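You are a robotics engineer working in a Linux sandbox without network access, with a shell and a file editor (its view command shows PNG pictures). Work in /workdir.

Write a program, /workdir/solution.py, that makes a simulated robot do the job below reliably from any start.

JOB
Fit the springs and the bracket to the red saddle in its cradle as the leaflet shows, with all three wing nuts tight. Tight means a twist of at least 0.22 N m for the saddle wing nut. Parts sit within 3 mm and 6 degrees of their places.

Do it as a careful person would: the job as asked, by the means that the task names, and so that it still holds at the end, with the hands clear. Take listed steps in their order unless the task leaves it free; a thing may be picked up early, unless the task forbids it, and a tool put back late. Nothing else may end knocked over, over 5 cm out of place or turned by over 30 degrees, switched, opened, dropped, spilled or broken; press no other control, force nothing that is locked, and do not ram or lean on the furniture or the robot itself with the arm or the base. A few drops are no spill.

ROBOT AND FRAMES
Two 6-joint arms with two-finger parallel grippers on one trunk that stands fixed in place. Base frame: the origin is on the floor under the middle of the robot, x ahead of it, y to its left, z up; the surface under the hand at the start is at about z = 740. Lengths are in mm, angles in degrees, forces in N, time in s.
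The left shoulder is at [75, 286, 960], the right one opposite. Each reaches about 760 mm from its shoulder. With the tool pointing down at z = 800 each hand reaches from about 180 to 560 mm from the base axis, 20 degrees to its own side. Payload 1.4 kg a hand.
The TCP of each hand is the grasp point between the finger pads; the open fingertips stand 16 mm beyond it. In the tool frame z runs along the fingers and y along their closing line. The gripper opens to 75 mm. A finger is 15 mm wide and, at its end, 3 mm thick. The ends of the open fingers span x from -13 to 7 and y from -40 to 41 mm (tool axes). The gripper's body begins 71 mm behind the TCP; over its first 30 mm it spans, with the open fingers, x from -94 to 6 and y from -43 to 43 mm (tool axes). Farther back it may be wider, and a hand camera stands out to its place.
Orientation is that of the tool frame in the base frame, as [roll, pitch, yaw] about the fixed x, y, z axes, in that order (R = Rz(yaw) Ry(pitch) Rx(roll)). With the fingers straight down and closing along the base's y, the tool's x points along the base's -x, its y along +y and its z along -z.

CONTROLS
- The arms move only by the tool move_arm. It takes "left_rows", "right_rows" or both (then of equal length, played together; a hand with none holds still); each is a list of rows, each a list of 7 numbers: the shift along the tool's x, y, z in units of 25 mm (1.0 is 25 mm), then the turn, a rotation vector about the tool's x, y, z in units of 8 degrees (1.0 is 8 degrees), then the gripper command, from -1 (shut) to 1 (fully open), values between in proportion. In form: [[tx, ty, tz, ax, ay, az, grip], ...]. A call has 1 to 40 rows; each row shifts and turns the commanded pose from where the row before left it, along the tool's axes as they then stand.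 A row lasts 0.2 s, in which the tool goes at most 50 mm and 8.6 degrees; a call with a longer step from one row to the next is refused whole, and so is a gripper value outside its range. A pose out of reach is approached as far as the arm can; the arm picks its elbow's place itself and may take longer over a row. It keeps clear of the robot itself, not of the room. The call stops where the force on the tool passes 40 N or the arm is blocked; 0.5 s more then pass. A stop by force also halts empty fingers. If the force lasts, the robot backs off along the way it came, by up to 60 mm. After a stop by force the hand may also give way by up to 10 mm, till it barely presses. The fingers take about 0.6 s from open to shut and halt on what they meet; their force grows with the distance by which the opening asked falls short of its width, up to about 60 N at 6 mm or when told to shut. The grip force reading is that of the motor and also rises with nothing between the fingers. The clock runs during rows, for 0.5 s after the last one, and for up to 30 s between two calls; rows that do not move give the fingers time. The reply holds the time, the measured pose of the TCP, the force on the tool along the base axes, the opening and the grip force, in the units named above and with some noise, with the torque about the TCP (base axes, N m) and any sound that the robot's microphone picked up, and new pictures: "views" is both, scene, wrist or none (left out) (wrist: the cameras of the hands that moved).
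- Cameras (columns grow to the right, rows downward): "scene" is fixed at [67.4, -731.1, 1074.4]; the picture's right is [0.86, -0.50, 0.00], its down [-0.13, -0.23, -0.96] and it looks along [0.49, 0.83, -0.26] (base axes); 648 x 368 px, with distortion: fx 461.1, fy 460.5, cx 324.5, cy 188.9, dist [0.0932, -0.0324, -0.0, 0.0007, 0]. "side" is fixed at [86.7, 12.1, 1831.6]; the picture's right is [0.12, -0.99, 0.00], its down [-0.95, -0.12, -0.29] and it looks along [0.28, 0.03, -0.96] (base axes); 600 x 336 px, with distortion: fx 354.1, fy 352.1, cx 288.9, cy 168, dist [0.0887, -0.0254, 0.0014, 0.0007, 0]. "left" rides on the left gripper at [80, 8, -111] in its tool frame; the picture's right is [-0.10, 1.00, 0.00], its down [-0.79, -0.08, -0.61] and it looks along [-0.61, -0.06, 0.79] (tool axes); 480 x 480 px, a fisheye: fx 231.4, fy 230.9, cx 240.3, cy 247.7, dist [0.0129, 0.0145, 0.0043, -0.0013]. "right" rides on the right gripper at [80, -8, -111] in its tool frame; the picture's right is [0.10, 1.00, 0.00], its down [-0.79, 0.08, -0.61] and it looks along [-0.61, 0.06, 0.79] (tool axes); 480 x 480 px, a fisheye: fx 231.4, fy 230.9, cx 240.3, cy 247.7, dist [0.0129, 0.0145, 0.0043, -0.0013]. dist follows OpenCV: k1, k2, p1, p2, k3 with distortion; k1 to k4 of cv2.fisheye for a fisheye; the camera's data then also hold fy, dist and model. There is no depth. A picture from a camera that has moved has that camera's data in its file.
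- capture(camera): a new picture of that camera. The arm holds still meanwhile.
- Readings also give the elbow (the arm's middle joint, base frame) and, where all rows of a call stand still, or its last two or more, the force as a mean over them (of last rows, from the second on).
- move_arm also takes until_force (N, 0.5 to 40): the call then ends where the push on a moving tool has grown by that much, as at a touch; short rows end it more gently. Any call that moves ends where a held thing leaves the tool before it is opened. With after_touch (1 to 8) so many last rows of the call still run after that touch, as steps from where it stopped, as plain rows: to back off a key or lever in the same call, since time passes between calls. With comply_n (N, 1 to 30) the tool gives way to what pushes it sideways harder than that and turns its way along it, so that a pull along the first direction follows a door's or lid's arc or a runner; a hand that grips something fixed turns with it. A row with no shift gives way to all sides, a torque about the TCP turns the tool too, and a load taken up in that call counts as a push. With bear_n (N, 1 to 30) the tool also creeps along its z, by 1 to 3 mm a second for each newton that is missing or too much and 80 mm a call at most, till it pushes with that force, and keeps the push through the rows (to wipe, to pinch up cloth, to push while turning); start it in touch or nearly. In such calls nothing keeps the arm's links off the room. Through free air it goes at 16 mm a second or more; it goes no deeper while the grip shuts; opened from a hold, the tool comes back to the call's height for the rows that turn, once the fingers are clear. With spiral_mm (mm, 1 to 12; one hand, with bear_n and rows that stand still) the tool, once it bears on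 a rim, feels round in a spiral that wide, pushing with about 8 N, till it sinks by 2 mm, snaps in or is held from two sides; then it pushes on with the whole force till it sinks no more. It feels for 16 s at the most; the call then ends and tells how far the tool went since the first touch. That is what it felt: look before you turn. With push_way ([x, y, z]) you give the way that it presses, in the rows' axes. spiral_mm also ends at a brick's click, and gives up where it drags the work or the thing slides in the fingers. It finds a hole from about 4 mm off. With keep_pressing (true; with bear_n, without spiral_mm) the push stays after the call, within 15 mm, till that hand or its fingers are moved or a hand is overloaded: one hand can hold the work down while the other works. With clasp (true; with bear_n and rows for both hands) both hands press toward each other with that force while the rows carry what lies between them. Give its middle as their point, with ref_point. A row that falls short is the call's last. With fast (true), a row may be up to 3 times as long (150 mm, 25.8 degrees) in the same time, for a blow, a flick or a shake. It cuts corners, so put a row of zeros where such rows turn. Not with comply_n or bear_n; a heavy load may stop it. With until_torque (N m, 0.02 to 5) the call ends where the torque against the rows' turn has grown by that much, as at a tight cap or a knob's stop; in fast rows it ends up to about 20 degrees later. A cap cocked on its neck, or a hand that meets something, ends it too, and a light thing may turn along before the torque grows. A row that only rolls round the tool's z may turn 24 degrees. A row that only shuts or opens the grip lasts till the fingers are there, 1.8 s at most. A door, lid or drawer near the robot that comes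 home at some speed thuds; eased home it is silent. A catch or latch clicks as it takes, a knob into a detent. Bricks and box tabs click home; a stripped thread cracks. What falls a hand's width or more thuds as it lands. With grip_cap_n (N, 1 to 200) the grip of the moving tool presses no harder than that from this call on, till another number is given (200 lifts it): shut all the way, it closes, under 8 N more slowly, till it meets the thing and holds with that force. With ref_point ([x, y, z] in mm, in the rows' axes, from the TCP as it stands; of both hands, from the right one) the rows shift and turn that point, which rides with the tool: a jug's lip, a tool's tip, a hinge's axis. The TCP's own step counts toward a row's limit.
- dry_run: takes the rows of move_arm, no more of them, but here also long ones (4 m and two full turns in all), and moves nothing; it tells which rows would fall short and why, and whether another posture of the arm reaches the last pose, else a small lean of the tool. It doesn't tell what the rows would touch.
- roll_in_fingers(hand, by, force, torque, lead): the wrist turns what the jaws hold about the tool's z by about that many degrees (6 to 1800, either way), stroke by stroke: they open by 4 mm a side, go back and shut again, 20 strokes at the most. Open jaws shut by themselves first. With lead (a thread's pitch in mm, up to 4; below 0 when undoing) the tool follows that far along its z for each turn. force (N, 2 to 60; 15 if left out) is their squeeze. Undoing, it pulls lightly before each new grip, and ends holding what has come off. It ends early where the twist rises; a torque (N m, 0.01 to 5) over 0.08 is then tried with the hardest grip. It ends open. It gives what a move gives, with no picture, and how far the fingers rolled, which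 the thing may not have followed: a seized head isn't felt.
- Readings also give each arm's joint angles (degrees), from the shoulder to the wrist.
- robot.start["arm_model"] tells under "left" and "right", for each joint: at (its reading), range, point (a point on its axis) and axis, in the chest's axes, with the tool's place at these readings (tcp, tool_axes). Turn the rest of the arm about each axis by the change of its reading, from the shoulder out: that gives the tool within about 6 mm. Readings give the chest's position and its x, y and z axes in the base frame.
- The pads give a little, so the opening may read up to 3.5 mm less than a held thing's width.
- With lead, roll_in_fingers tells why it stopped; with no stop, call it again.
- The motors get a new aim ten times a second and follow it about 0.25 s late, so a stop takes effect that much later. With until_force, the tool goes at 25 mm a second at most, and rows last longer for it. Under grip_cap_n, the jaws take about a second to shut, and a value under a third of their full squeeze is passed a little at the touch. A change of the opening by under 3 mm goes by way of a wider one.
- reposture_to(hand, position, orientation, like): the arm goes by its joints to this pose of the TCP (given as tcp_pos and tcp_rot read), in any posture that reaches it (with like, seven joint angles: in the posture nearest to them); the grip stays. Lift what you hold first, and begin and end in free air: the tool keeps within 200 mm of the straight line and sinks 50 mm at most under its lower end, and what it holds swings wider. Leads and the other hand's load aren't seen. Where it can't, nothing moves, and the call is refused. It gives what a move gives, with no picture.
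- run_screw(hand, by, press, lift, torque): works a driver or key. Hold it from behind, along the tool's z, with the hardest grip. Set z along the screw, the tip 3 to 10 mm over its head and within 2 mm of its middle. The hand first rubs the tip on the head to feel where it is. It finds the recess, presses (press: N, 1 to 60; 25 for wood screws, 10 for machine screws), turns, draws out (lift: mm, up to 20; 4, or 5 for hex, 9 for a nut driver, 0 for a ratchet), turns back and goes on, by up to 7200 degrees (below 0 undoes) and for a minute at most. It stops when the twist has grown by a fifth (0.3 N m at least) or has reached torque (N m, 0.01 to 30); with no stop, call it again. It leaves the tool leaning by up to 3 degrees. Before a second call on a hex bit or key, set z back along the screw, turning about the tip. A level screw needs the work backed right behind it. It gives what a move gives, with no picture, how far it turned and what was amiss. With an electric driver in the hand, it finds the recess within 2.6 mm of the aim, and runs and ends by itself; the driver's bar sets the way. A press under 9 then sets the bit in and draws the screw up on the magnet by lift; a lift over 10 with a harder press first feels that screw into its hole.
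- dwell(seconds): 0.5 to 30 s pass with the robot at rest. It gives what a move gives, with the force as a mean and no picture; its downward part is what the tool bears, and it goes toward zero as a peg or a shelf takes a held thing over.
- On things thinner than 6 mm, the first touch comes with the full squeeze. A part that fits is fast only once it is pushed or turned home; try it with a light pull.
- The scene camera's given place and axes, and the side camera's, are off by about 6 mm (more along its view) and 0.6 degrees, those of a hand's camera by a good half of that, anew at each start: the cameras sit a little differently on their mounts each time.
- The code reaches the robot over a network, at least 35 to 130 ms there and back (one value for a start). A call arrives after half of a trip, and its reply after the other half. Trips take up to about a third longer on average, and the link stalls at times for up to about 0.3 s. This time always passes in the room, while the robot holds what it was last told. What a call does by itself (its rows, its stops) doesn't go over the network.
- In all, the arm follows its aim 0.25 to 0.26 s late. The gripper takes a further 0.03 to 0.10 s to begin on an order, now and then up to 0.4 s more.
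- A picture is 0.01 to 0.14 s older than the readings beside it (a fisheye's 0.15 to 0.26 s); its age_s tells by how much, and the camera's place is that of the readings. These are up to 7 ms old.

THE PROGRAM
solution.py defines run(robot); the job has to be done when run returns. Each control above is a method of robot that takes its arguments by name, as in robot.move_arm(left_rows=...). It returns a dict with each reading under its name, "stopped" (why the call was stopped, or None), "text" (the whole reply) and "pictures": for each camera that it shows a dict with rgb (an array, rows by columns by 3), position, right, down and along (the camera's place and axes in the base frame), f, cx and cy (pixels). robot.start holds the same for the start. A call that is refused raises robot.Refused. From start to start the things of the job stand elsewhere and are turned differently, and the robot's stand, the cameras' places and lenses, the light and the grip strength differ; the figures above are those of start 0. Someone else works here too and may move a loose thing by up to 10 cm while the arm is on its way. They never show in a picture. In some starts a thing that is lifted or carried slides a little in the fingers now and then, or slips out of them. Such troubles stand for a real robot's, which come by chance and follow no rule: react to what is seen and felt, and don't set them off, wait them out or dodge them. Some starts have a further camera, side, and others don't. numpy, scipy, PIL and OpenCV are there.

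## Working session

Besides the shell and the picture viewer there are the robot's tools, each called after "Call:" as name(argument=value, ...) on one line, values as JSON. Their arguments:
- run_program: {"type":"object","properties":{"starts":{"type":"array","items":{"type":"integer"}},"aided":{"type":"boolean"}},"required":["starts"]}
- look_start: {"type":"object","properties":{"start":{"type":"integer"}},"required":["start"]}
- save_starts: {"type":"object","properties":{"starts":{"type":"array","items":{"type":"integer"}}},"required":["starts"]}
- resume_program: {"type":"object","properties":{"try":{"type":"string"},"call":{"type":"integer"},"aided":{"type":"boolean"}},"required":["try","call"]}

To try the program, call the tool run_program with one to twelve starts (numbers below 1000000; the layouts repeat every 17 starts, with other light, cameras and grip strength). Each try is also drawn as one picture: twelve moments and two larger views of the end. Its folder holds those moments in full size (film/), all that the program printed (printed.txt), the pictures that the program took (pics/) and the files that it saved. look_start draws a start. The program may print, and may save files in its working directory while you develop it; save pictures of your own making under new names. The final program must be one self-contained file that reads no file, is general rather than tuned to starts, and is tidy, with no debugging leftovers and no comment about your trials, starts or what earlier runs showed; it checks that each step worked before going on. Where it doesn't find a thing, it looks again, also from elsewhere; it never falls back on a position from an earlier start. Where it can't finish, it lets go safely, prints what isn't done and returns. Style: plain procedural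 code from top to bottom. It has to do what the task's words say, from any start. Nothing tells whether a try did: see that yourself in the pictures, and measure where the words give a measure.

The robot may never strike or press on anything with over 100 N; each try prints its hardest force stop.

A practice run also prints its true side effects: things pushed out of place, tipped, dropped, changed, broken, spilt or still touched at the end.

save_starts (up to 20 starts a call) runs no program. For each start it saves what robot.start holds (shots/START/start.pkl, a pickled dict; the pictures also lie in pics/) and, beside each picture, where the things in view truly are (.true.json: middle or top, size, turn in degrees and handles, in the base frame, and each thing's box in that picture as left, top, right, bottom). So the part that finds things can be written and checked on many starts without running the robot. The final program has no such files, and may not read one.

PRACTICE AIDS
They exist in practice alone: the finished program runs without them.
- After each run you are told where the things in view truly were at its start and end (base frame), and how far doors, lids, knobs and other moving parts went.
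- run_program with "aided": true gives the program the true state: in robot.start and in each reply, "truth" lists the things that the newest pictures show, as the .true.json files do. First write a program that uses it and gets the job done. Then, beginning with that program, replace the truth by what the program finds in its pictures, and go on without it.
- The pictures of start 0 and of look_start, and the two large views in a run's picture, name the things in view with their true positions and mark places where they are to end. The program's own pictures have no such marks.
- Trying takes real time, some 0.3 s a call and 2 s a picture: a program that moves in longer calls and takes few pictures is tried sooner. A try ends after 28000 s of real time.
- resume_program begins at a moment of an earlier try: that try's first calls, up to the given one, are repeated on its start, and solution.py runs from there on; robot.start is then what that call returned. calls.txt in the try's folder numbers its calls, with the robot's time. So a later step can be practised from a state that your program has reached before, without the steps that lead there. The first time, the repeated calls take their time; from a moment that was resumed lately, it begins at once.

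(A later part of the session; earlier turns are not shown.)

```bash
cd /workdir && cat src/85_fit* src/90_job* dev/rec.py dev/mk.sh
```

```text
# ---------------------------------------------------------------- fitting a part to the saddle

def hidden_by(picture, part):
    """The picture without what this part covers."""
    return dict(picture, open=picture["open"] & ~cv2.dilate(silhouette(picture, part), np.ones((3, 3))))


def see_saddle(pictures, studs, rim, spread):
    """The saddle's pose, from the ends of these studs and, if so told, its rim; it can shift a little in its cradle."""
    def outline(eye):
        washers = [(points + [*STUDS[stud], SEATS["washer"]], *rest) for stud in studs if bench["stacks"][stud] == SEATS["nut"]
                   for points, *rest in part_outline("washer", eye - [*STUDS[stud], SEATS["washer"]])]
        return saddle_outline(eye)[:rim] + studs_outline(eye, studs) + washers

    across = swing(UP, stud_top(studs[0]) - pictures[0]["camera"][0])
    best = 0.22, bench["rest"]
    for offset in [np.zeros(3), *([] if rim else 3 * circle(6))]:
        pose, support = fit_pose(outline, shifted(bench["rest"], across @ offset), pictures, spread,
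                                 [6, 4, 2, 1.5] if rim else [3, 2, 1.5], bench["rest"])
        best = max(best, (support - 0.025 * np.linalg.norm(pose[0] - bench["rest"][0]), pose), key=lambda fit: fit[0])
    log('  saddle', best[1][0] - bench['rest'][0], rotvec(best[1][1])[2], 'sup', best[0])
    return best[1]


def see_stud(hand, picture, stud):
    """Find the stud anew, as this hand sees it from here past the part that it holds."""
    held = arms[hand]["held"]
    picture = hidden_by(picture, {"kind": held["kind"], "pose": compose(picture["tool"], held["hold"])})
    if held["kind"] == "bracket":
        bench["saddle"] = see_saddle([picture], range(3), True, [1, 1, 0.5, 1e-3, 1e-3, 0.5])
    else:
        bench["saddle"] = see_saddle([picture], [stud], False, [1, 1, 0.6, 1e-3, 1e-3, 1e-3])


def on_stud(hand, stud, axes, rise, slide=0.0, tip=0.0):
    """The tool's pose with the held part's hole so high over the stud's top, slid toward its low
    side, and tipped by this share of its angle."""
    held = arms[hand]["held"]
    hole, low, by = held["threading"]
    level = stud_top(stud) + axes @ (slide * low - hole) + rise * UP, axes
    return holding(hand, tipped(level, hole, low, tip * by))


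def hole_offset(hand, stud):
    return apply(tool_pose(hand), working_point(hand)) - stud_top(stud)


def catch_stud(robot, hand, stud, at, depth, tip=0.0):
    """Land the tipped part on the stud and wiggle it along till the stud meets the low side of its
    hole; then level it and let it sink. Returns whether it went down over the stud."""
    settle(robot, hand, at(11, 3.5, 1), 3)
    settle(robot, hand, at(6, 3.5, 1), 1.2)
    glide(robot, hand, at(-4, 3.5, 1), 15)
    landed, back = max(hole_offset(hand, stud)[2], -3), at(0)[0] - at(0, 1)[0]
    log('  landed', hole_offset(hand, stud) @ np.c_[-back, np.cross(back, UP), UP], arms[hand]['force'], 'trim', arms[hand]['trim'])
    sliding, levelling = np.linspace(0, 1, 13), np.linspace(0, 1, 8)[1:]
    poses = [at(landed - 2, 3.5 * (1 - t), 1) for t in sliding] + [at(landed - 2 - 5 * t, 0, 1 - t * (1 - tip)) for t in levelling]
    pushes = [4 * t * back + 1.5 * np.sin(6 * np.pi * t) * np.cross(UP, back) for t in sliding]
    follow(robot, hand, poses, np.array(pushes + [(4 - 2.5 * t ** 8) * back for t in levelling]) - 1.3 * UP)
    log('  level', hole_offset(hand, stud) @ np.c_[-back, np.cross(back, UP), UP], arms[hand]['force'])
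    if np.linalg.norm(hole_offset(hand, stud)[:2]) > 10:
        return False
    glide(robot, hand, shifted(at(-depth, 0, tip), hole_offset(hand, stud) * [0.5, 0.5, 0]), 15, push=-UP)
    log('  sunk', hole_offset(hand, stud), arms[hand]['force'])
    return hole_offset(hand, stud)[2] < -5.5


def lower_to_seat(robot, hand, stud, home):
    """Take the part down its stud, and rub it to and fro so that it finds its seat."""
    seat = (SEATS[arms[hand]["held"]["kind"]] - STUD_TOP) * UP
    glide(robot, hand, home, 35)
    for force in (1.2, 2.2):
        log('  lowered', hole_offset(hand, stud) - seat, arms[hand]['force'], arms[hand]['width'])
        if hole_offset(hand, stud)[2] < seat[2] + 1.5:
            break
        rubs = np.repeat(np.vstack([force * circle(4)[[0, 2, 1, 3]], np.zeros(3)]), 3, axis=0)
        follow(robot, hand, [home] * len(rubs), rubs - UP)
        log('  rubbed', hole_offset(hand, stud) - seat, arms[hand]['force'], arms[hand]['width'])
    return hole_offset(hand, stud)[2] < 0.4 * seat[2]


def fit_tube(robot, hand, stud, at):
    seat = SEATS["spring"] - STUD_TOP
    settle(robot, hand, at(5), 2)
    settle(robot, hand, at(seat + 20), 3)
    settle(robot, hand, at(seat + 12), 1.2)
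    return lower_to_seat(robot, hand, stud, at(seat - 1))


def fit_ring(robot, hand, stud, at):
    if not catch_stud(robot, hand, stud, at, 13):
        return False
    seat = SEATS[arms[hand]["held"]["kind"]] - STUD_TOP
    return lower_to_seat(robot, hand, stud, shifted(at(seat - 1), hole_offset(hand, stud) * [0.5, 0.5, 0]))


def fit_bracket(robot, hand, stud, at):
    """Catch the nose stud, then swing the bracket about it till the rear holes drop over theirs."""
    seat = SEATS["bracket"] - STUD_TOP
    if not catch_stud(robot, hand, stud, at, -seat, 0.42):
        return False
    offset, back = hole_offset(hand, stud) * [0.5, 0.5, 0], at(0)[0] - at(0, 1)[0]

    def swung(tip, by):
        return turned(shifted(at(seat, 0, tip), offset), by * UP, stud_top(stud))

    for pull, tip in ((1.5, 0.23), (0, 0.17)):
        swings = [swung(tip, 4 * min(1, 0.4 + t / 2) * np.sin(2 * np.pi * t)) for t in np.linspace(0, 2, 33)]
        follow(robot, hand, [swung(0.32, 0)] + swings, pull * back - UP)
        glide(robot, hand, swung(-0.05, 0), 15, push=-UP)
        holes = apply(held_pose(hand), np.c_[STUDS - POST, np.zeros(3)])
        log('  rear', (holes - [stud_top(i) for i in range(3)]).ravel(), arms[hand]['force'], arms[hand]['torque'])
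        if holes[:, 2].max() < stud_top(stud)[2] - 7.5:
            return True
    return False


def fit_nut(robot, hand, stud, at):
    """Press the nut on the stud and give it a part of a turn. It has taken if a light pull doesn't lift it."""
    settle(robot, hand, at(10), 3)
    settle(robot, hand, at(5), 0.8)
    glide(robot, hand, at(-6), 15)
    landed, axis = tool_pose(hand), held_pose(hand)[0]
    log('  landed', hole_offset(hand, stud), arms[hand]['force'])
    follow(robot, hand, [turned(shifted(landed, -UP), -by * UP, axis) for by in np.linspace(0, NUT_START, 12)], -2.5 * UP)
    pressed = tool_pose(hand)
    log('  turned', hole_offset(hand, stud), arms[hand]['force'], arms[hand]['torque'])
    glide(robot, hand, shifted(pressed, 8 * UP), 15)
    lifted = tool_pose(hand)[0][2] - pressed[0][2]
    log('  pulled', lifted, arms[hand]['force'])
    if lifted > 4.5:
        return False
    glide(robot, hand, pressed, 15)
    return True


def see_fitted(robot, hand, kind, stud, axes):
    """Check from two sides that a part sits on its stud as it should, and note it as fitted."""
    place = np.r_[POST if kind == "bracket" else STUDS[stud], STUD_TOP if kind == "nut" else SEATS[kind]]
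    part, stacks = {"kind": kind, "pose": (apply(bench["rest"], place), axes), "stud": stud}, list(bench["stacks"])
    parts.append(part)
    for under in range(3) if kind == "bracket" else [stud]:
        bench["stacks"][under] = place[2] + (PLATE_THICKNESS if kind == "bracket" else height_of(kind))
    map_obstacles(wary=True)
    pictures = look_round(robot, hand, np.maximum(middle(part), [-np.inf, -np.inf, 790]), 2)
    fitted = len(pictures) > 0
    if fitted:
        bench["saddle"] = bench["rest"] = see_saddle(pictures, range(3), True, [2, 2, 1e-3, 1e-3, 1e-3, 1])
        seat = apply(bench["rest"], place), axes
        guesses = [seat, shifted(seat, 6 * UP)] + [shifted(seat, 5 * (way + UP)) for way in circle(5)]
        pose, support = seek(kind, guesses, pictures, [3, 3, 3, 3, 3, 5 if kind in ("nut", "bracket") else 1e-3])
        off, tilt = pose[0] - seat[0], angle(pose[1][:, 2], UP)
        fitted = support > 0.22 and np.linalg.norm(off[:2]) < 3.3 and off[2] < 3.6 and tilt < (2 if kind == "bracket" else 6)
        part["pose"] = seat[0], rot(yaw_of(pose) * UP)
        log('FITTED' if fitted else 'NOT FITTED', kind, stud, off, 'tilt', tilt, 'sup', support, true_miss(kind, pose))
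    if not fitted:
        forget(part)
        bench["stacks"] = stacks
    map_obstacles()
    return fitted


def take_back(robot, hand, held, tool, rise):
    """Grip a part again where the fingers let it go. Returns whether it was there."""
    map_obstacles(wary=True)
    if travel(robot, hand, posture(hand, shifted(tool, rise * UP)), held["opening"]):
        reach_down(robot, hand, tool, False)
        arms[hand]["held"] = held
        if still_held(hand):
            return True
        let_go(robot, hand, held["opening"], rise)
    return False


def put_on(robot, hand, stud):
    """Fit the held part on its stud. If that fails, the part ends on the bench and the hand empty."""
    held = arms[hand]["held"]
    kind = held["kind"]
    fit = {"spring": fit_tube, "spacer": fit_tube, "bracket": fit_bracket, "nut": fit_nut}.get(kind, fit_ring)
    map_obstacles(stud_top(stud))
    score, (_, axes) = fitting(hand, kind, held["hold"], held["opening"], stud)
    map_obstacles()
    held["threading"] = threading(kind, held["hold"])
    log('PUT ON', kind, stud, score, posture(hand, on_stud(hand, stud, axes, 0)))
    ready = np.isfinite(score) and carry(robot, hand, on_stud(hand, stud, axes, 28))
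    for aside in np.vstack([np.zeros((2, 3)), 2.5 * circle(4)]) if ready else ():
        tool = on_stud(hand, stud, axes, 17, 0, 1)
        sight = stud_top(stud) - apply(tool, MOUNT[hand][0])
        clear = BANDS[kind][0] + 9 + 15 * np.linalg.norm(sight[:2]) / min(sight[2], -1)
        glide(robot, hand, shifted(tool, max(clear, 0) * unit(sight * [1, 1, 0])), 60)
        picture = take_picture(robot, hand)
        if not see_held(hand, picture):
            break
        see_stud(hand, picture, stud)
        axes = bench["saddle"][1] if kind == "bracket" else axes
        if fit(robot, hand, stud, lambda *place: shifted(on_stud(hand, stud, axes, *place), aside)) or not still_held(hand):
            tool, pose = tool_pose(hand), held_pose(hand)
            rise = max(headroom(kind, pose, tool), STUD_TOP + 18 - apply(tool, TIP * UP)[2])
            let_go(robot, hand, held["opening"], rise)
            if see_fitted(robot, hand, kind, stud, rot(yaw_of(pose) * UP)):
                return True
            if kind == "nut" or not take_back(robot, hand, held, tool, rise):
                look_closely(robot, stud_top(stud))
                return False
        log('  RETRY')
        relax(robot, hand)
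        glide(robot, hand, shifted(tool_pose(hand), (18 - hole_offset(hand, stud)[2]) * UP), 30)
    bench["saddle"] = bench["rest"]
    set_down(robot, hand, stud)
    return False


# ---------------------------------------------------------------- tightening a wing nut

TIGHT = 0.45


def tighten(robot, nut):
    """Run the nut down stroke by stroke, and pull it tight. Returns whether it took the twist."""
    stud, plan = nut["stud"], wrenching(nut["stud"])
    log('TIGHTEN', stud, plan)
    if plan is None:
        return False
    hand, tilt, least, greatest = plan
    arm, wings, run_down, yaw = arms[hand], yaw_of(nut["pose"]), NUT_START, greatest

    def place():
        return stud_top(stud) - min(run_down * PITCH / 360, STUD_TOP - SEATS["nut"]) * UP

    def sweep(start, end, step):
        return [over_nut(place(), y, tilt) for y in np.linspace(start, end, int(abs(end - start) / step) + 2)[1:]]

    def hand_yaw():
        return least + (yaw_of((None, tool_pose(hand)[1] @ pointing(least, tilt).T)) + 90) % 360 - 90

    crank = [over_nut(place() + 17 * rot((wings + 90 - by) * UP)[:, 0] + (11 - by * PITCH / 360) * UP, (least + greatest) / 2, tilt)
             for by in range(0, 5 * 360 + 1, 20)]
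    travel(robot, hand, posture(hand, shifted(crank[0], HOVER * UP)), 0)
    settle(robot, hand, crank[0], 2)
    for first in range(0, len(crank) - 1, 30):
        follow(robot, hand, crank[first:first + 31])
        log('  crank', tool_pose(hand)[0] - crank[first + 30][0], arm['force'])
    glide(robot, hand, shifted(crank[-1], HOVER * UP))
    wings, run_down = wings + 60, run_down + 5 * 360 - 60
    travel(robot, hand, posture(hand, shifted(over_nut(place(), yaw, tilt), (HOVER + 5) * UP)), NUT_OPENING)
    for stroke in range(60):
        if True:
            picture = take_picture(robot, hand)
            pose, support = seek("nut", [(place(), rot((wings + by) * UP)) for by in (0, 20, -20, 45, -45, 70, -70, 90)], [picture],
                                 [1.5, 1.5, 0.5, 1e-3, 1e-3, 8])
            log('  nut', pose[0] - place(), (yaw_of(pose) - wings + 90) % 180 - 90, 'sup', support, true_miss('nut', pose))
            if support > 0.25:
                wings, bench["saddle"] = yaw_of(pose), shifted(bench["saddle"], (pose[0] - place()) * [1, 1, 0])
        start = greatest + 20 - (greatest + 20 - wings) % 90
        askew, start = max(start - greatest, 0), min(start, greatest)
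        if stroke == 0:
            follow(robot, hand, [shifted(pose, HOVER * UP) for pose in sweep(yaw, start, 8.2)])
            glide(robot, hand, over_nut(place(), start, tilt))
        else:
            follow(robot, hand, sweep(yaw, start, 8.2))
        width = set_fingers(robot, hand, 0, grip_cap_n=30)
        yaw = start = hand_yaw()
        off = tool_pose(hand)[0] - over_nut(place(), yaw, tilt)[0]
        for _ in range(4):
            near_seat = run_down + yaw - least > 5.5 * 360
            free = follow(robot, hand, sweep(yaw, least, 2.5 if near_seat else 8.2), -UP, until_torque=0.25)
            run_down, yaw = run_down + yaw - hand_yaw(), hand_yaw()
            log('  stroke', stroke, 'w', width, 'by', start - yaw, 'short', yaw - least, 'turns', run_down / 360, off, arm['force'], arm['torque'][2])
            if free and arm["torque"][2] < 0.25:
                break
            if pull_tight(robot, hand, place()):
                let_go(robot, hand, NUT_OPENING, HOVER)
                set_fingers(robot, hand, NUT_OPENING, grip_cap_n=200)
                nut["pose"] = place(), rot((wings + hand_yaw() - start) * UP)
                return True
            yaw = hand_yaw()
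            if yaw < least + 3:
                break
        wings += yaw - start
        set_fingers(robot, hand, NUT_OPENING)
        if run_down > 10 * 360:
            break
    let_go(robot, hand, NUT_OPENING, HOVER)
    set_fingers(robot, hand, NUT_OPENING, grip_cap_n=200)
    return False


def pull_tight(robot, hand, axis):
    """Twist the gripped nut on in small steps, till the wrist bears the twist of a tight nut."""
    start = tool_pose(hand)
    for by in np.arange(1.5, 9, 1.0):
        follow(robot, hand, [turned(start, -by * UP, axis)] * 3)
        log('    twist', by, rotvec(tool_pose(hand)[1] @ start[1].T)[2], arms[hand]['torque'], arms[hand]['width'])
        if arms[hand]["torque"][2] > TIGHT:
            return True
    return False


# ---------------------------------------------------------------- the job
# The leaflet's steps, as (part, stud).
STEPS = ([("pad", stud) for stud in range(3)] + [("spring", 0), ("spring", 1), ("spacer", NOSE)]
         + [("cup", 0), ("cup", 1), ("bracket", NOSE)] + list(product(("washer", "nut"), range(3))))


def make_room(robot, part, stud):
    """Bring a part that the fingers can't take nearer, or else clear away what stands round it."""
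    plan = raking(part)
    if plan:
        return rake(robot, part, *plan)
    others = [other for other in parts if other is not part and "stud" not in other]
    for other in sorted(others, key=lambda other: np.linalg.norm(middle(other) - middle(part)) - 4 * middle(other)[2])[:3]:
        grip = plan_for(other, stud, -50)[1]
        if grip:
            log('CLEAR', other['kind'], middle(other))
            return take(robot, other, grip) and set_down(robot, grip["hand"], stud)
    return look_again(robot, part)


def fit_part(robot, kind, stud):
    """Get a part of this kind onto the stud. Returns whether it is there."""
    detour, searches = 8.5, [0, 40, -40]
    for attempt in range(1, 15):
        for part in [part for part in parts if "stud" not in part and doubtful(part)]:
            if (part["kind"] == kind or {kind, part["kind"]} == {"spring", "spacer"}) and any(p is part for p in parts):
                look_again(robot, part)
        if not loose_parts(kind) or attempt % 6 == 0:
            if not searches:
                break
            log('SEARCH', kind)
            note_parts(close_views(robot, searches.pop(0)))
            continue
        score, grip, direct, part = max(((*plan_for(part, stud, detour), part) for part in loose_parts(kind)),
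                                    key=lambda plan: plan[0])
        log('PLAN', kind, stud, middle(part), 'tilt', tilt_of(part), *([grip['hand'], 'grip', grip['score'], 'lean', np.degrees(np.arcsin(-grip['tool'][1][2, 0])), 'w', grip['width'], direct, score] if grip else []))
        if grip is None:
            make_room(robot, part, stud)
        elif take(robot, part, grip):
            if direct and put_on(robot, grip["hand"], stud):
                return True
            if not direct:
                set_down(robot, grip["hand"], stud)
                detour += 6
    return False


def prepare(robot):
    take_readings(robot.start)
    for hand in HANDS:
        set_aim(robot, hand, arms[hand]["q"])
    pictures = survey(robot)
    if pictures:
        dump(kind='cal', error={h: arms[h]['error'] for h in HANDS}, frame=bench['frame'], saddle=bench['saddle'])
        note_parts(pictures)
    return bool(pictures)


def main(robot):
    todo = list(STEPS)
    if prepare(robot):
        checkpoint(todo)
        while todo and fit_part(robot, *todo[0]) and (todo[0][0] != "nut" or tighten(robot, parts[-1])):
            todo.pop(0)
            checkpoint(todo)
        for hand in HANDS:
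            travel(robot, hand, PARKED[hand], FULL_OPENING)
    if todo:
        print("Not done:", ", ".join(f"{kind} on stud {stud + 1}" for kind, stud in todo))
    log('LEFT', len(todo))
# dev recorder: wraps the robot, logs every call to log.pkl (append mode) and log.txt
import pickle, time, traceback, types
np.set_printoptions(suppress=True, precision=2, linewidth=250)
REC = {'n': 0, 'clock': 0, 'truth': [], 't0': time.time(), 'pics': 0}
LIMIT, STEP_LIMIT, RESUME = 3600, 260, None
def log(*a):
    with open('log.txt', 'a') as f: print('[%d %.0f]' % (REC['n'], REC['clock']), *[('%.2f' % x if isinstance(x, (float, np.floating)) else x) for x in a], file=f)
def dump(**e):
    with open('log.pkl', 'ab') as f: pickle.dump(dict(e, n=REC['n']), f)
def note_truth(T):
    for t in T or []:
        REC['truth'] = [k for k in REC['truth'] if not (k['name'] == t['name'] and np.abs(np.array(k['centre']) - t['centre']).max() < 8)] + [t]
_take_picture, _play = take_picture, play
def take_picture(robot, hand):
    p = _take_picture(robot, hand); REC['pics'] += 1; p['n'] = REC['n']
    dump(kind='pic', hand=hand, shot=REC['shot'], q=p['q'], slack=p['slack'], width=p['width'], truth=REC['now'], error=arms[hand]['error'].copy())
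    return p
def play(robot, hand, path, opening=None, **o):
    r = _play(robot, hand, path, opening, **o)
    dump(kind='move', hand=hand, **{k: arms[hand][k] for k in ('q', 'aim', 'width', 'force', 'torque')})
    return r
def recorded(robot):
    def wrap(name):
        def f(**k):
            if time.time() - REC['t0'] > LIMIT or REC['n'] - REC.get('mark', 0) > STEP_LIMIT: raise TimeoutError('dev cap')
            r = getattr(robot, name)(**k); REC['n'] += 1; REC['last'] = r
            REC['clock'] = r.get('clock', REC['clock'])
            if name == 'capture':
                REC['shot'] = r['pictures'][k['camera']]; REC['now'] = r.get('truth'); note_truth(r.get('truth'))
            elif r.get('stopped'): log('STOPPED', r['stopped'])
            if name != 'capture':
                for l in r['text'].split('\n'):
                    if 'sound' in l or 'thud' in l or 'click' in l or 'crack' in l or 'short' in l: log('TEXT', l)
            return r
        return f
    note_truth(robot.start.get('truth'))
    return types.SimpleNamespace(start=robot.start, Refused=robot.Refused, **{n: wrap(n) for n in ('move_arm', 'capture', 'dwell', 'roll_in_fingers', 'reposture_to', 'dry_run')})
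def run(robot):
    if RESUME: resume(*RESUME)
    try: main(recorded(robot))
    except TimeoutError: log('CAP')
    except Exception: log(traceback.format_exc()); print(traceback.format_exc()[-600:])
    log('END real %.0f s, pics %d' % (time.time() - REC['t0'], REC['pics']))
KIND={'rubber pad':'pad','coil spring':'spring','nose spacer':'spacer','spring cup':'cup','saddle bracket':'bracket','saddle washer':'washer','saddle wing nut':'nut'}
def true_miss(kind,pose):
    c=apply(pose,[0,-22.5*(kind=='bracket'),height_of(kind)/2]);T=[t for t in REC.get('now') or [] if KIND.get(t['name'])==kind]
    if not T: return ''
    t=min(T,key=lambda t:np.linalg.norm(t['centre']-c))
    return 'TRUE %s z%d t%d/%.0f'%((t['centre']-c).round().astype(int).tolist(),t['foot_top_z'][0],t['tilt'],tilt_of(dict(kind=kind,pose=pose)))
def checkpoint(todo):
    REC['mark']=REC['n']
    dump(kind='state',arms=arms,parts=parts,todo=todo,bench={k:bench[k] for k in ('frame','saddle','rest','stacks')})
def resume(run,n):
    global prepare
    with open(f'/workdir/runs/{run}/log.pkl','rb') as f:
        while True:
            e=pickle.load(f)
            if e['kind']=='state' and e['n']==n: break
    arms.update(e['arms']);parts[:]=e['parts'];STEPS[:]=e['todo'];bench.update(e['bench']);map_bench();map_obstacles();REC['n']=REC['mark']=n
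    dump(kind='cal', error={h: arms[h]['error'] for h in HANDS}, frame=bench['frame'], saddle=bench['saddle'])
    prepare=lambda robot:True
#!/bin/bash
cd /workdir; cat src/*.py dev/rec.py "$@" > solution.py; python -m py_compile solution.py
```

```bash
cd /workdir
cp -r src tmp/src_v2; cat dev/lib.py dev/calx.py tmp/c5.py dev/t_fake.py dev/fake.py dev/toy.py; ls runs | tr '\n' ' '; ls tmp | tr '\n' ' '; df -h . | tail -1
```

```text
import pickle,glob,time,sys,json,os
for _f in sorted(glob.glob('/workdir/src/*.py')): exec(compile(open(_f).read(),_f,'exec'))
np.set_printoptions(suppress=True, precision=2, linewidth=200)
def rd(r,h): return np.array(r[h+'_tcp_pos'],float),Rotation.from_euler('xyz',r[h+'_tcp_rot'],degrees=True).as_matrix()
def old_pics(s,cal=True,run='004'):
    L=pickle.load(open(f'/workdir/runs/{run}_start{s}/log.pkl','rb'));P=[];T={}
    for h in HANDS: arms[h]['error']=pickle.load(open(f'/workdir/tmp/cal{s}.pkl','rb'))[h] if cal else USUAL_ERROR.copy()
    for e in L:
        h=e['hand'];q=inverse(h,rd(e['read'],h));P.append(make_picture(h,e['pic'],q,np.tanh((inverse(h,e['cmd'])-q)/.1),e['read'][h+'_gripper_width']))
        for t in e['truth']:
            if not any(k[0]==t['name'] and np.abs(np.array(k[1])-t['centre']).max()<4 for k in T): T[(t['name'],tuple(t['centre']))]=t
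    return P,list(T.values())
def grid_img(ims,cols):
    ims=list(ims)
    while len(ims)%cols: ims.append(ims[0]*0)
    return np.vstack([np.hstack(ims[i:i+cols]) for i in range(0,len(ims),cols)])
def zoom(p,X,size,n=600):
    e=p['camera'][0];d=unit(np.array(X,float)-e);r=unit(np.cross(d,UP));dn=np.cross(d,r)
    u=np.linspace(-size/2,size/2,n);g=X+u[None,:,None]*r+u[:,None,None]*dn
    return np.ascontiguousarray(sample(p['rgb'],project(p,g),cv2.INTER_LANCZOS4)[...,::-1])
def ortho(P,low,high,z,step=1.0,power=4):
    g=level_grid(low,high,z,step);acc=0;ws=1e-30
    for p in P:
        px=project(p,g);d=g-p['camera'][0];r=np.linalg.norm(d,axis=-1)
        w=sample(cv2.erode(p['open'],np.ones((9,9))),px,cv2.INTER_NEAREST)*((-d[...,2]/r)/(r/200))**power
        acc=acc+sample(p['rgb'],px,cv2.INTER_CUBIC)*w[...,None];ws=ws+w
    return np.ascontiguousarray(np.uint8(acc/ws[...,None])[...,::-1])
def layout(s):
    T=[]
    for f in sorted(glob.glob(f'/workdir/shots/{s%17}/pics/*.true.json')):
        for t in json.load(open(f))['things']:
            if not any(k['name']==t['name'] and np.abs(np.array(k['centre'])-t['centre']).max()<4 for k in T): T.append(t)
    return T
def load(d):
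    L=[]
    with open(f'/workdir/runs/{d}/log.pkl','rb') as f:
        while True:
            try: L.append(pickle.load(f))
            except Exception: return L
def pics_of(L,lo=0,hi=10**9):
    c=[e for e in L if e['kind']=='cal'];P=[]
    if c: bench['frame']=c[0]['frame'];bench['saddle']=bench['rest']=c[0].get('saddle',c[0]['frame']);map_bench()
    for e in L:
        if e['kind']=='pic' and lo<=e['n']<=hi:
            arms[e['hand']]['error']=c[0]['error'][e['hand']] if c and e['n']<=c[0]['n'] else e['error']
            p=make_picture(e['hand'],e['shot'],e['q'],e['slack'] if 'slack' in e else np.tanh(e['lag']/.1),e['width']);p['truth']=e['truth'];p['n']=e['n'];P.append(p)
    return P
def good_pics(d):
    f=f'/workdir/tmp/good_{d}.pkl'
    if d[:3]=='004': P=old_pics(int(d[9:]),False)[0][::1]
    else:
        L=load(d);c=[e for e in L if e['kind']=='cal'];P=pics_of(L,0,c[0]['n'] if c else 59)
    if not os.path.exists(f):
        if d[:3]=='004': keep=set(np.random.default_rng(0).permutation(len(P))[:32]);Q=[p for i,p in enumerate(P) if i in keep]
        else: Q=P
        for h in HANDS: arms[h]['error']=USUAL_ERROR.copy()
        for p in Q: locate_picture(p)
        calibrate(Q,match_features(Q),(10,5,2,1));m=match_features(Q);place_bench(calibrate(Q,m,(5,2,1)));G=calibrate(Q,m,(3,1.5,.7,.4,.4),height_at);place_bench(G)
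        near=[p for p in G if np.linalg.norm(p["camera"][0]-bench["frame"][0]-STUD_TOP*UP)<330]
        bench["saddle"],_=fit_pose(studs_outline,bench["saddle"],near,[3,3,1e-3,1e-3,1e-3,1],[4,3,2,1.5])
        pickle.dump(dict(good=[i for i,p in enumerate(P) if any(p is g for g in G)],error={h:arms[h]['error'] for h in HANDS},frame=bench['frame'],saddle=bench['saddle']),open(f,'wb'))
    c=pickle.load(open(f,'rb'));bench.update(frame=c['frame'],saddle=c['saddle'],rest=c['saddle']);map_bench()
    for h in HANDS: arms[h]['error']=c['error'][h]
    P=[P[i] for i in c['good']]
    for p in P: locate_picture(p)
    return P
ALL=['006_start17','006_start18','006_start24','006_start27','004_start22','004_start29']+[f'007_start{s}' for s in (35,36,37,38,40,42,43,45,47,48,49,50)]
def log(*a): pass
def scatter(sets,xl,yl,n=300,title=''):
    im=np.full((n,n,3),255,np.uint8);px=lambda x,y:(int((x-xl[0])/(xl[1]-xl[0])*n),int(n-(y-yl[0])/(yl[1]-yl[0])*n))
    st=lambda l:min((1e-1,.2,.5,1,2,5,10,20,50,100),key=lambda s:abs((l[1]-l[0])/s-6))
    for g in np.arange(np.ceil(xl[0]/st(xl))*st(xl),xl[1],st(xl)): cv2.line(im,px(g,yl[0]),px(g,yl[1]),(210,)*3);cv2.putText(im,'%g'%round(g,2),(px(g,0)[0],n-2),0,.3,(0,0,0))
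    for g in np.arange(np.ceil(yl[0]/st(yl))*st(yl),yl[1],st(yl)): cv2.line(im,px(xl[0],g),px(xl[1],g),(210,)*3);cv2.putText(im,'%g'%round(g,2),(0,px(0,g)[1]),0,.3,(0,0,0))
    for i,(x,y) in enumerate(sets):
        for a,b in zip(x,y): cv2.circle(im,px(np.clip(a,*xl),np.clip(b,*yl)),1,[(255,0,0),(0,150,0),(0,0,255),(200,0,200),(0,160,200),(0,0,0)][i%6],-1)
    cv2.putText(im,title,(30,12),0,.45,(0,0,0));im[0]=im[:,0]=0
    return im
DBG=[]
_refine,_identify=refine,identify
def refine(*a):
    r=_refine(*a);DBG.append((DBG_PLACE[0],r));return r
DBG_PLACE=[None]
def identify(place,*a):
    DBG_PLACE[0]=place;return _identify(place,*a)
# calibration study: survey + work pictures, touch heights as a check
import sys,re;sys.path.insert(0,'/workdir/dev')
exec(open('/workdir/dev/lib.py').read())
def prep(run,hi=800):
    f=f'tmp/calx_{run}.pkl'
    if os.path.exists(f): return pickle.load(open(f,'rb'))
    L=load(run);c=[e for e in L if e['kind']=='cal'][0];P=pics_of(L,0,hi);S=[p for p in P if p['n']<=c['n']];K=[]
    for p in P[len(S):]:
        if p['q'][2]>42 and all(k['hand']!=p['hand'] or np.abs(k['q']-p['q']).max()>10 for k in S+K): K.append(p)
    A=S+K[:45];m=match_features(A);moves={e['n']:e for e in L if e['kind']=='move'};T=[]
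    tips={h:fingertips_seen([p for p in S if p['hand']==h]) for h in HANDS}
    for l in open(f'runs/{run}/log.txt'):
        v=lambda k=1:np.array(re.findall(r'\[([^\]]*)\]',l)[k].replace(',',' ').split(),float)
        if 'PLAN' in l and 'lean' in l: kind=l.split()[3];z=v()[2]-height_of(kind)/2;ok='tilt 0.00' in l and kind in('pad','washer','cup')
        if '  down' in l and ok and v(2)[2]>3:
            e=moves[int(v(0)[0])];T.append((e['hand'],e['q'],z,v(2)[2]));ok=False
    d=dict(P=[{k:p[k] for k in('hand','q','slack','n')} for p in A],ns=len(S),m=m,T=T,tips=tips,cal=c)
    pickle.dump(d,open(f,'wb'));return d
RUNS=[r for r in sorted(os.listdir('runs')) if r[:3]=='013']
if __name__=='__main__':
    for r in RUNS[int(sys.argv[1])::2]: d=prep(r);print(r,len(d['P']),len(d['m'][0]),len(d['T']))
import sys;sys.path.insert(0,'dev')
from calx import *
def feats(h,q,s):
    g=gravity_torque(h,q);return g
NX=6+4+2+12+3
def cams(h,Q,G,S,x):
    e,y=x[:27],x[27:];q=Q+e[:6]+e[6:12]*G-e[12:18]*S+y[:6]*(Q-MIDDLE_POSTURE)/100
    pit=np.radians(Q[:,1]+Q[:,2]+Q[:,3]);q[:,1:4]+=np.sin(pit)[:,None]*y[24:27]
    R=lambda ax,a:Rotation.from_rotvec(np.outer(a,np.eye(3)[ax]),degrees=True).as_matrix()
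    t=lambda k,ax:rot(np.insert(y[12+2*k:14+2*k],ax,0))
    A=rot([y[10],y[11],0])@R(2,q[:,0]);p=BASE[h]+e[24:]+A[:,:,0]*(20+y[6])
    A=A@t(1,1)@R(1,q[:,1]);p=p+A[:,:,2]*(264+y[7]);A=A@t(2,1)@R(1,q[:,2]-ELBOW_BEND);p=p+A[:,:,2]*(FOREARM+y[8])
    A=A@t(3,1)@R(1,q[:,3]+ELBOW_BEND);p=p+A[:,:,2]*(74+y[9]);A=A@t(4,0)@R(0,q[:,4])@t(5,2)@R(2,q[:,5]);p=p+A@TOOL
    m=true_mount(h,e);return p+A@m[0],A@m[1],p,A
def fit(d,extra,survey=False,touch=False,flat_on=True,mean=USUAL_ERROR,spread=ERROR_SPREAD):
    bench['frame']=d['cal']['frame'];map_bench();P=d['P'];pairs,rays=d['m']
    keep=np.random.default_rng(0).random(len(pairs))<7000/len(pairs)
    if survey: keep=(pairs<d['ns']).all(1)
    pairs,rays=pairs[keep],rays[keep];I={h:[i for i,p in enumerate(P) if p['hand']==h] for h in HANDS}
    D={h:(np.array([P[i]['q'] for i in I[h]]),np.array([gravity_torque(h,P[i]['q']) for i in I[h]]),np.array([P[i]['slack']+np.zeros(6) for i in I[h]])) for h in HANDS}
    TG=[gravity_torque(t[0],t[1]) for t in d['T']]
    def lines(x):
        E=np.zeros((len(P),3));A=np.zeros((len(P),3,3))
        for h,v in zip(HANDS,x.reshape(2,-1)): E[I[h]],A[I[h]]=cams(h,*D[h],v)[:2]
        return E[pairs],(A[pairs]@rays[...,None])[...,0]
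    land=lambda e,s,z:e+s*(z-e[...,2:])/s[...,2:]
    def touches(x):
        o=[]
        for (h,q,z,f),g in zip(d['T'],TG):
            _,_,p,A=cams(h,q[None],g[None],np.zeros((1,6)),x.reshape(2,-1)[HANDS.index(h)]);o.append(apply((p[0],A[0]),[[5.6,0,16],[-6.5,0,16]])[:,2].min()-z)
        return np.array(o)
    sp=np.r_[spread,np.maximum(extra,1e-3)];mu=np.r_[mean,np.zeros(NX)]
    def mis(x):
        e,s=lines(x);b=unit(e[:,:1]-e[:,1:]);n=np.cross(b,s);gaps=(n[:,0]*s[:,1]).sum(1)/np.sqrt((n**2).sum((1,2)))*231
        par=(np.diff(land(e,s,lev),axis=1)*b).sum((1,2))*s[:,:,2].prod(1);X=x.reshape(2,-1)
        f=[local(true_mount(h,v),[0,0,TIP])-d['tips'][h] for h,v in zip(HANDS,X)];dr=[true_tool(h,MIDDLE_POSTURE,0,v[:27])[0]-forward(h,MIDDLE_POSTURE)[0] for h,v in zip(HANDS,X)]
        return np.r_[gaps,par[flat],np.ravel(f)/.1,np.ravel(dr)/5,((X-mu)/sp).ravel(),touches(x)*10 if touch else []]
    x=np.concatenate([np.r_[d['cal']['error'][h],np.zeros(NX)] for h in HANDS]);e,s=lines(x);lev=height_at(land(e,s,749).mean(1))[:,None,None]
    ap=np.linalg.norm(np.diff(land(e,s,lev),axis=1),axis=(1,2));flat=(lev.ravel()<756)&(ap<1+.05*np.linalg.norm(e[:,0]-e[:,1],axis=1))&flat_on
    cnt=len(pairs)+flat.sum();free=np.flatnonzero(np.tile(sp,2)>2e-3)
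    for sc in (1.5,.7,.4,.4):
        now=mis(x);J=np.array([(mis(x+.01*np.eye(len(x))[k])-now)/.01 for k in free]).T;w=np.ones(len(now));st=np.zeros(len(free))
        for _ in range(5):
            g=(now+J@st)[:cnt];w[:cnt]=1/(1+(g/sc)**2)/(1+sc)**2;st=np.linalg.solve((J.T*w)@J,-J.T@(now*w))
        x[free]+=st
    return x.reshape(2,-1),np.median(np.abs(g[:len(pairs)])),np.median(np.abs(g[len(pairs):])),touches(x)
def ex(**k):
    v=np.zeros(NX)
    for n,s in dict(gain=slice(0,6),link=slice(6,10),base=slice(10,12),axes=slice(14,24),pitch=slice(24,27)).items(): v[s]=k.get(n,0)
    return v
if __name__=='__main__':
  for run in sys.argv[1:]:
    d=prep(run);print(run,''.join(t[0][0] for t in d['T']))
    for name,a in (('survey',(ex(),True)),('all',(ex(),)),('touch',(ex(),False,True)),('gain',(ex(gain=2),)),('link',(ex(link=5),)),('base',(ex(base=1),)),('axes',(ex(axes=1),)),('pitch',(ex(pitch=1),))):
        x,a,b,t=fit(d,*a);y=x[:,27:];print('%7s %.3f %.3f'%(name,a,b),t.round(1),y[:,np.abs(y).max(0)>0].ravel().round(1),flush=True)
import sys;sys.path.insert(0,'/workdir/dev')
exec(open('/workdir/dev/lib.py').read())
for f in ['rec.py','fake.py']: exec(compile(open('/workdir/dev/'+f).read(),f,'exec'))
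os.chdir('/workdir/tmp');[os.path.exists(f) and os.remove(f) for f in ('log.txt','log.pkl')]
D=sys.argv[1] if len(sys.argv)>1 else '007_start42'
PICS=good_pics(D);dump=lambda **k:0
survey=lambda robot:list(PICS)
def seek(kind,poses,*a): return poses[0],.8
_take=take;W={'w':0}
def take(robot,part,grip): W['w']=grip['width']-1;return _take(robot,part,grip)
_look=look_closely
def look_closely(robot,place):
    if 'looked' not in W: _look(robot,place);W['looked']=1
    if 'last' in W: p=W.pop('last');parts.append(dict(p,checked=True));map_obstacles()
def look_again(robot,part): forget(part);W['last']=part;look_closely(robot,middle(part))
_let=let_go
def let_go(robot,hand,*a):
    h=arms[hand]['held']
    if h: W['last']=dict(kind=h['kind'],pose=(np.r_[held_pose(hand)[0][:2],height_at(held_pose(hand)[0])],np.eye(3)),support=.7,rough=0)
    _let(robot,hand,*a)
leaning=lambda *a:np.zeros(6)
FRICTION=FRICTION*0.01
_fn=fit_nut
def fit_nut(*a): _fn(*a);return True
_tg=tighten
def tighten(robot,nut): _tg(robot,nut);pull_tight(robot,'left',nut['pose'][0]);return True
run(fake_robot())
# crude offline stand-in to catch plain bugs: replays one picture, arm follows its aim exactly
import types
def fake_robot(run='006_start24'):
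    L=load(run);shots={e['hand']:e['shot'] for e in L if e['kind']=='pic'}
    st={h:[forward(h,PARKED[h]),75.] for h in HANDS}
    def reply():
        r={'stopped':None,'text':'','clock':0}
        for h in HANDS:
            r.update({h+'_tcp_pos':st[h][0][0],h+'_tcp_rot':Rotation.from_matrix(st[h][0][1]).as_euler('xyz',degrees=True),h+'_gripper_width':max(st[h][1],W['w']),h+'_wrist_force':[0,0,0],h+'_wrist_torque':[0,0,0],h+'_grip_force':0,h+'_joint angles':[0]*7})
        return r
    def move_arm(**k):
        for h in HANDS:
            for row in k.get(h+'_rows',[]):
                row=np.array(row);assert np.isfinite(row).all();st[h]=[compose(st[h][0],(row[:3]*25,rot(row[3:6]*8))),(row[6]+1)*37.5]
        return reply()
    def capture(camera): return {'pictures':{camera:shots[camera]},'truth':[]}
    return types.SimpleNamespace(start=reply(),Refused=KeyError,move_arm=move_arm,capture=capture,dwell=lambda **k:reply(),reposture_to=lambda **k:reply(),dry_run=lambda **k:reply(),roll_in_fingers=lambda **k:reply())
def fake_survey(robot,run='006_start24'):
    L=load(run);P=pics_of(L,0,59);take_readings(robot.start)
    for a in arms.values(): a['aim']=a['q']
    for p in P: note_truth(p['truth'])
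    bench['saddle']=bench['frame'];map_obstacles();return P
# my own little contact model of one arm, a held part and the three studs (no vision), for designing contact moves
from lib import *
import mujoco,types
def fmt(v): return ' '.join('%.6g'%x for x in np.ravel(v))
def quat(R): return np.roll(Rotation.from_matrix(R).as_quat(),1)
def wedges(name,tubes,n=12,at=(0,0,0),square=0):
    ms=[];gs=[]
    for k,(h,b,a,z0,z1) in enumerate(tubes):
        for i in range(n):
            V=[]
            for t in (i*2*np.pi/n,(i+1)*2*np.pi/n):
                u=np.array([np.cos(t),np.sin(t),0]);s=1/np.abs(u).max() if square else 1
                for r,z in ((h/np.cos(np.pi/n),z0),(b*s,z0),(a*s,z1),(h/np.cos(np.pi/n),z1)): V.append((u*r+z*UP+at)/1000)
            ms.append(f'<mesh name="{name}{k}_{i}" vertex="{fmt(V)}"/>');gs.append(f'<geom type="mesh" mesh="{name}{k}_{i}" CLS/>')
    return ''.join(ms),''.join(gs)
def world(hand,kind,hold,q0,saddle,rng,fitted=(),mu=None,chamfer=None):
    mu=mu or rng.uniform(.3,.9);chamfer=rng.choice([0.01,.8]) if chamfer is None else chamfer
    if kind=='bracket':
        ms=gs=''
        for i,h in enumerate(STUDS-POST):
            m,g=wedges(f'b{i}',[(rng.uniform(4.7,5),15,15,0,4)],16,(*h,0),1);ms+=m;gs+=g
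        gs+='<geom type="box" size=".015 .0775 .002" pos="0 -.0225 .002" CLS/><geom type="box" size=".043 .015 .002" pos="0 .07 .002" CLS/>'
        inert='<inertial pos="0 0.005 .012" mass="%g" diaginertia="1e-3 4e-4 1.2e-3"/>'%rng.uniform(.33,.39)
    else: ms,gs=wedges('p',TUBES[kind]);inert='<inertial pos="0 0 .004" mass=".03" diaginertia="2e-5 2e-5 2e-5"/>'
    gs=gs.replace('CLS','contype="1" conaffinity="2"');fx=''
    ms+='<mesh name="stud" vertex="%s"/>'%fmt(np.vstack([4*circle(32)-64*UP,4*circle(32)-chamfer*UP,(4-chamfer)*circle(32)])/1000)
    for s in STUDS: fx+=f'<geom type="mesh" mesh="stud" pos="{fmt([s[0]/1000,s[1]/1000,.822])}" CLS/>'
    fx+='<geom type="box" size=".1 .17 .005" pos="0 0 .753" CLS/>'
    for i,(k,st) in enumerate(fitted):
        m,g=wedges(f'f{i}',TUBES[k],12,(*STUDS[st],SEATS[k]));ms+=m;fx+=g
    fx=fx.replace('CLS','contype="2" conaffinity="1"')
    fr=np.radians(np.array([.22,.6,.42,.33,.33,.33])*rng.uniform(.7,1.3,6))*[80,80,80,10,10,10]
    J=lambda i,ax:f'<joint name="j{i}" axis="{ax}" damping="{[5,5,5,1,1,1][i]}" armature="{[.03,.03,.03,.002,.002,.002][i]}" frictionloss="{fr[i]}" solreffriction=".004 1" solimpfriction=".99 .99 .001"/>'
    I=lambda m,z:f'<inertial pos="0 0 {z}" mass="{m}" diaginertia="{fmt([m*z*z/3+1e-3]*3)}"/>'
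    b=np.radians(ELBOW_BEND);play_=rng.uniform(.001,.003);sf=rng.uniform(2,4)
    S='solreffriction=".004 1" solimpfriction=".999 .999 .001" solreflimit=".005 1"'
    xml=f'''<mujoco><compiler angle="radian"/><option timestep=".002" integrator="implicitfast" cone="elliptic" impratio="10"/>
<default><geom friction="{mu}" solref=".004 1" solimp=".99 .999 .0005"/></default><asset>{ms}</asset><worldbody>
<body pos="{fmt(BASE[hand]/1000)}" gravcomp="1">{J(0,'0 0 1')}{I(.5,0)}<body pos=".02 0 0" gravcomp="1">{J(1,'0 1 0')}{I(1.3,.13)}
<body pos="0 0 .264" gravcomp="1">{J(2,'0 1 0')}{I(.9,.12)}<body pos="{fmt([-FOREARM*np.sin(b)/1000,0,FOREARM*np.cos(b)/1000])}" gravcomp="1">{J(3,'0 1 0')}{I(.45,.04)}
<body pos="0 0 .074" gravcomp="1">{J(4,'1 0 0')}{I(.35,0)}<body gravcomp="1">{J(5,'0 0 1')}{I(.7,.07)}
<body name="part" pos="{fmt((TOOL+hold[0])/1000)}" quat="{fmt(quat(hold[1]))}" gravcomp="{0 if kind=='bracket' else .6}">
<joint name="pivot" pos="{fmt(local(hold,np.zeros(3) if kind=='bracket' else 10*UP)/1000)}" axis="{fmt(hold[1][1])}" armature=".001" frictionloss="{.6 if kind=='bracket' else .15}" {S}/>{inert}{gs}</body>
</body></body></body></body></body></body>
<body name="saddle" pos="{fmt(saddle[0]/1000)}" quat="{fmt(quat(saddle[1]))}"><inertial pos="0 0 .76" mass=".4" diaginertia="3e-3 3e-3 3e-3"/>
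<joint type="slide" axis="1 0 0" range="{-play_} {play_}" frictionloss="{sf}" {S}/><joint type="slide" axis="0 1 0" range="{-play_} {play_}" frictionloss="{sf}" {S}/><joint axis="0 0 1" range="-.02 .02" frictionloss="{sf*.1}" {S}/>{fx}</body>
</worldbody><actuator>{''.join(f'<position joint="j{i}" kp="{[80,80,80,10,10,10][i]}"/>' for i in range(6))}</actuator></mujoco>'''
    m=mujoco.MjModel.from_xml_string(xml);d=mujoco.MjData(m);d.qpos[:6]=d.ctrl[:]=np.radians(q0)
    W=types.SimpleNamespace(m=m,d=d,cmd=forward(hand,q0),aim=q0.copy(),read=q0.copy(),slack=np.zeros(6),calls=0,mu=mu,chamfer=chamfer,Refused=ValueError,maxf=0)
    bias=rng.normal(0,1,6)*[.03,.15,.15,.1,.1,.05];flex=USUAL_ERROR[6:12];back=USUAL_ERROR[12:18]
    def reply():
        r=dict(stopped=None,text='');W.calls+=1
        for h in HANDS:
            q=W.read if h==hand else PARKED[h];p=forward(h,q);(tcp,_),_,ax=chain(h,q)
            w=-np.linalg.solve(np.c_[jacobian(h,q)/1000,ax],d.actuator_force)*(h==hand)
            r.update({h+'_tcp_pos':p[0],h+'_tcp_rot':Rotation.from_matrix(p[1]).as_euler('xyz',degrees=True),h+'_joint angles':[0]*7,h+'_gripper_width':2*BANDS[kind][0]-2,h+'_wrist_force':w[:3],h+'_wrist_torque':w[3:]})
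        return r
    def advance(goal,T):
        a=W.aim;n=int(T/.02)
        for k in range(n):
            W.aim=a+(goal-a)*min(1,(k+1)/10);off=flex*d.actuator_force+back*W.slack
            d.ctrl[:]=np.radians(W.aim-off);q=np.degrees(d.qpos[:6]);mujoco.mj_step(m,d,10)
            W.slack+=.3*(np.tanh((W.aim-W.read)/.1)-W.slack);W.read=np.degrees(d.qpos[:6])+off
    def move_arm(**k):
        for row in k[hand+'_rows']:
            W.cmd=compose(W.cmd,(np.array(row[:3])*25,rot(np.array(row[3:6])*8)));g=inverse(hand,W.cmd)+bias+rng.normal(0,.08,6);advance(g,.2)
        advance(g,.3);return reply()
    def reposture_to(hand,position,orientation,like):
        W.cmd=np.array(position),Rotation.from_euler('xyz',orientation,degrees=True).as_matrix();advance(inverse(hand,W.cmd)+bias,.6);return reply()
    W.move_arm,W.reposture_to,W.reply=move_arm,reposture_to,reply
    W.pose=lambda n:(d.body(n).xpos*1000,d.body(n).xmat.reshape(3,3).copy())
    return W
def setup(kind,rng,stud=None,lean=None,fitted=(),err=1.0,**k):
    if 'heights' not in bench: map_bench()
    for h in HANDS: arms[h].update(error=np.r_[np.zeros(12),USUAL_ERROR[12:]],slack=0,trim=0,aim=PARKED[h].copy(),held=None)
    while True:
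        c=np.array([rng.uniform(390,500),rng.uniform(40,230),0]);bench.update(frame=(c,np.eye(3)),saddle=(c,rot(rng.normal(0,1)*UP)))
        st=rng.integers(3) if stud is None else stud;hand='left' if kind=='bracket' or rng.random()<.6 else 'right'
        L=rng.uniform(0,35) if lean is None else lean
        p,a=fingers_at(UP*max(np.mean(BANDS[kind][1:])-9,0),rng.uniform(-40,40),np.array([L]));hold=invert((p[0],a[0]))
        parts.clear();map_obstacles(stud_top(st));sc,(_,axes)=fitting(hand,kind,hold,2*BANDS[kind][0]+14,st)
        if np.isfinite(sc): break
    arms[hand]['held']=dict(kind=kind,hold=hold,width=2*BANDS[kind][0],opening=2*BANDS[kind][0]+14,threading=threading(kind,hold));arms[hand]['opening']=0
    q0=posture(hand,on_stud(hand,st,axes,16,20,1));e=rng.normal(0,err,3)
    true=turned(shifted(bench['saddle'],e),rng.normal(0,.3*err)*UP,c)
    th=hold[0],rot(rng.normal(0,.3 if kind=='bracket' else 1,3))@hold[1]
    W=world(hand,kind,th,q0,true,rng,[(f,st) if isinstance(f,str) else f for f in fitted],**k);take_readings(W.reply());arms[hand]['aim']=q0
    W.info='%s st%d r%.0f lean%.0f mu%.1f ch%.0f e%s q3 %.0f'%(hand[0],st,reach_to(hand,stud_top(st)),L,W.mu,W.chamfer,e.round(1),q0[2]);W.lean=L;W.e=e;W.q3=q0[2]
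    W.rel=lambda:compose(invert(W.pose('saddle')),W.pose('part'))
    return W,hand,st,axes
002_start0 003_start0 003_start1 003_start2 004_start17 004_start18 004_start19 004_start20 004_start22 004_start24 004_start25 004_start26 004_start27 004_start29 005_start0 006_start17 006_start18 006_start24 006_start27 007_start35 007_start36 007_start37 007_start38 007_start40 007_start42 007_start43 007_start45 007_start47 007_start48 007_start49 007_start50 008_start38 008_start43 009_start45 010_start45 011_start51 011_start52 011_start55 011_start58 011_start60 011_start63 012_start103 012_start105 012_start106 012_start110 012_start112 012_start114 013_start204 013_start206 013_start208 013_start209 013_start210 013_start213 013_start217 013_start218 013_start219 013_start220 b.png b.py c.py c1.py c2.py c3.py c4.py c5.py cal17.pkl cal18.pkl cal19.pkl cal20.pkl cal22.pkl cal24.pkl cal25.pkl cal26.pkl cal27.pkl cal29.pkl cals.pkl calx_013_start204.pkl calx_013_start206.pkl calx_013_start208.pkl calx_013_start209.pkl calx_013_start210.pkl calx_013_start213.pkl calx_013_start217.pkl calx_013_start218.pkl calx_013_start219.pkl calx_013_start220.pkl cloud17.pkl cloud18.pkl cloud19.pkl cloud20.pkl cloud24.pkl cloud27.pkl e.py f.py f0.txt f1.txt good_004_start22.pkl good_004_start29.pkl good_006_start17.pkl good_006_start18.pkl good_006_start24.pkl good_006_start27.pkl good_007_start35.pkl good_007_start36.pkl good_007_start37.pkl good_007_start38.pkl good_007_start40.pkl good_007_start42.pkl good_007_start43.pkl good_007_start45.pkl good_007_start47.pkl good_007_start48.pkl good_007_start49.pkl good_007_start50.pkl heldset.pkl layouts.pkl lens.py log.txt match17.pkl match18.pkl match19.pkl match20.pkl match24.pkl match27.pkl mon.txt moves_011_start51.pkl moves_011_start52.pkl moves_011_start55.pkl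 moves_011_start58.pkl moves_011_start60.pkl moves_011_start63.pkl moves_012_start103.pkl moves_012_start105.pkl moves_012_start106.pkl moves_012_start110.pkl moves_012_start112.pkl moves_012_start114.pkl o0 o1 o1.txt o2 o2.txt parts_004_start22.pkl parts_004_start29.pkl parts_006_start17.pkl parts_006_start18.pkl parts_006_start24.pkl parts_006_start27.pkl parts_007_start35.pkl parts_007_start36.pkl parts_007_start37.pkl parts_007_start38.pkl parts_007_start40.pkl parts_007_start42.pkl parts_007_start43.pkl parts_007_start45.pkl parts_007_start47.pkl parts_007_start48.pkl parts_007_start49.pkl parts_007_start50.pkl scene0.png scene1.png scene2.png sfm17.pkl sfm18.pkl sfm19.pkl sfm20.pkl sfm22.pkl sfm24.pkl sfm25.pkl sfm26.pkl sfm27.pkl sfm29.pkl sheet.py side0.png side1.png side2.png src_v1 src_v2 studset.pkl t.py t1.py t2.py t3.py v.py /dev/vda        252G  7.0G   75G   9% /
```

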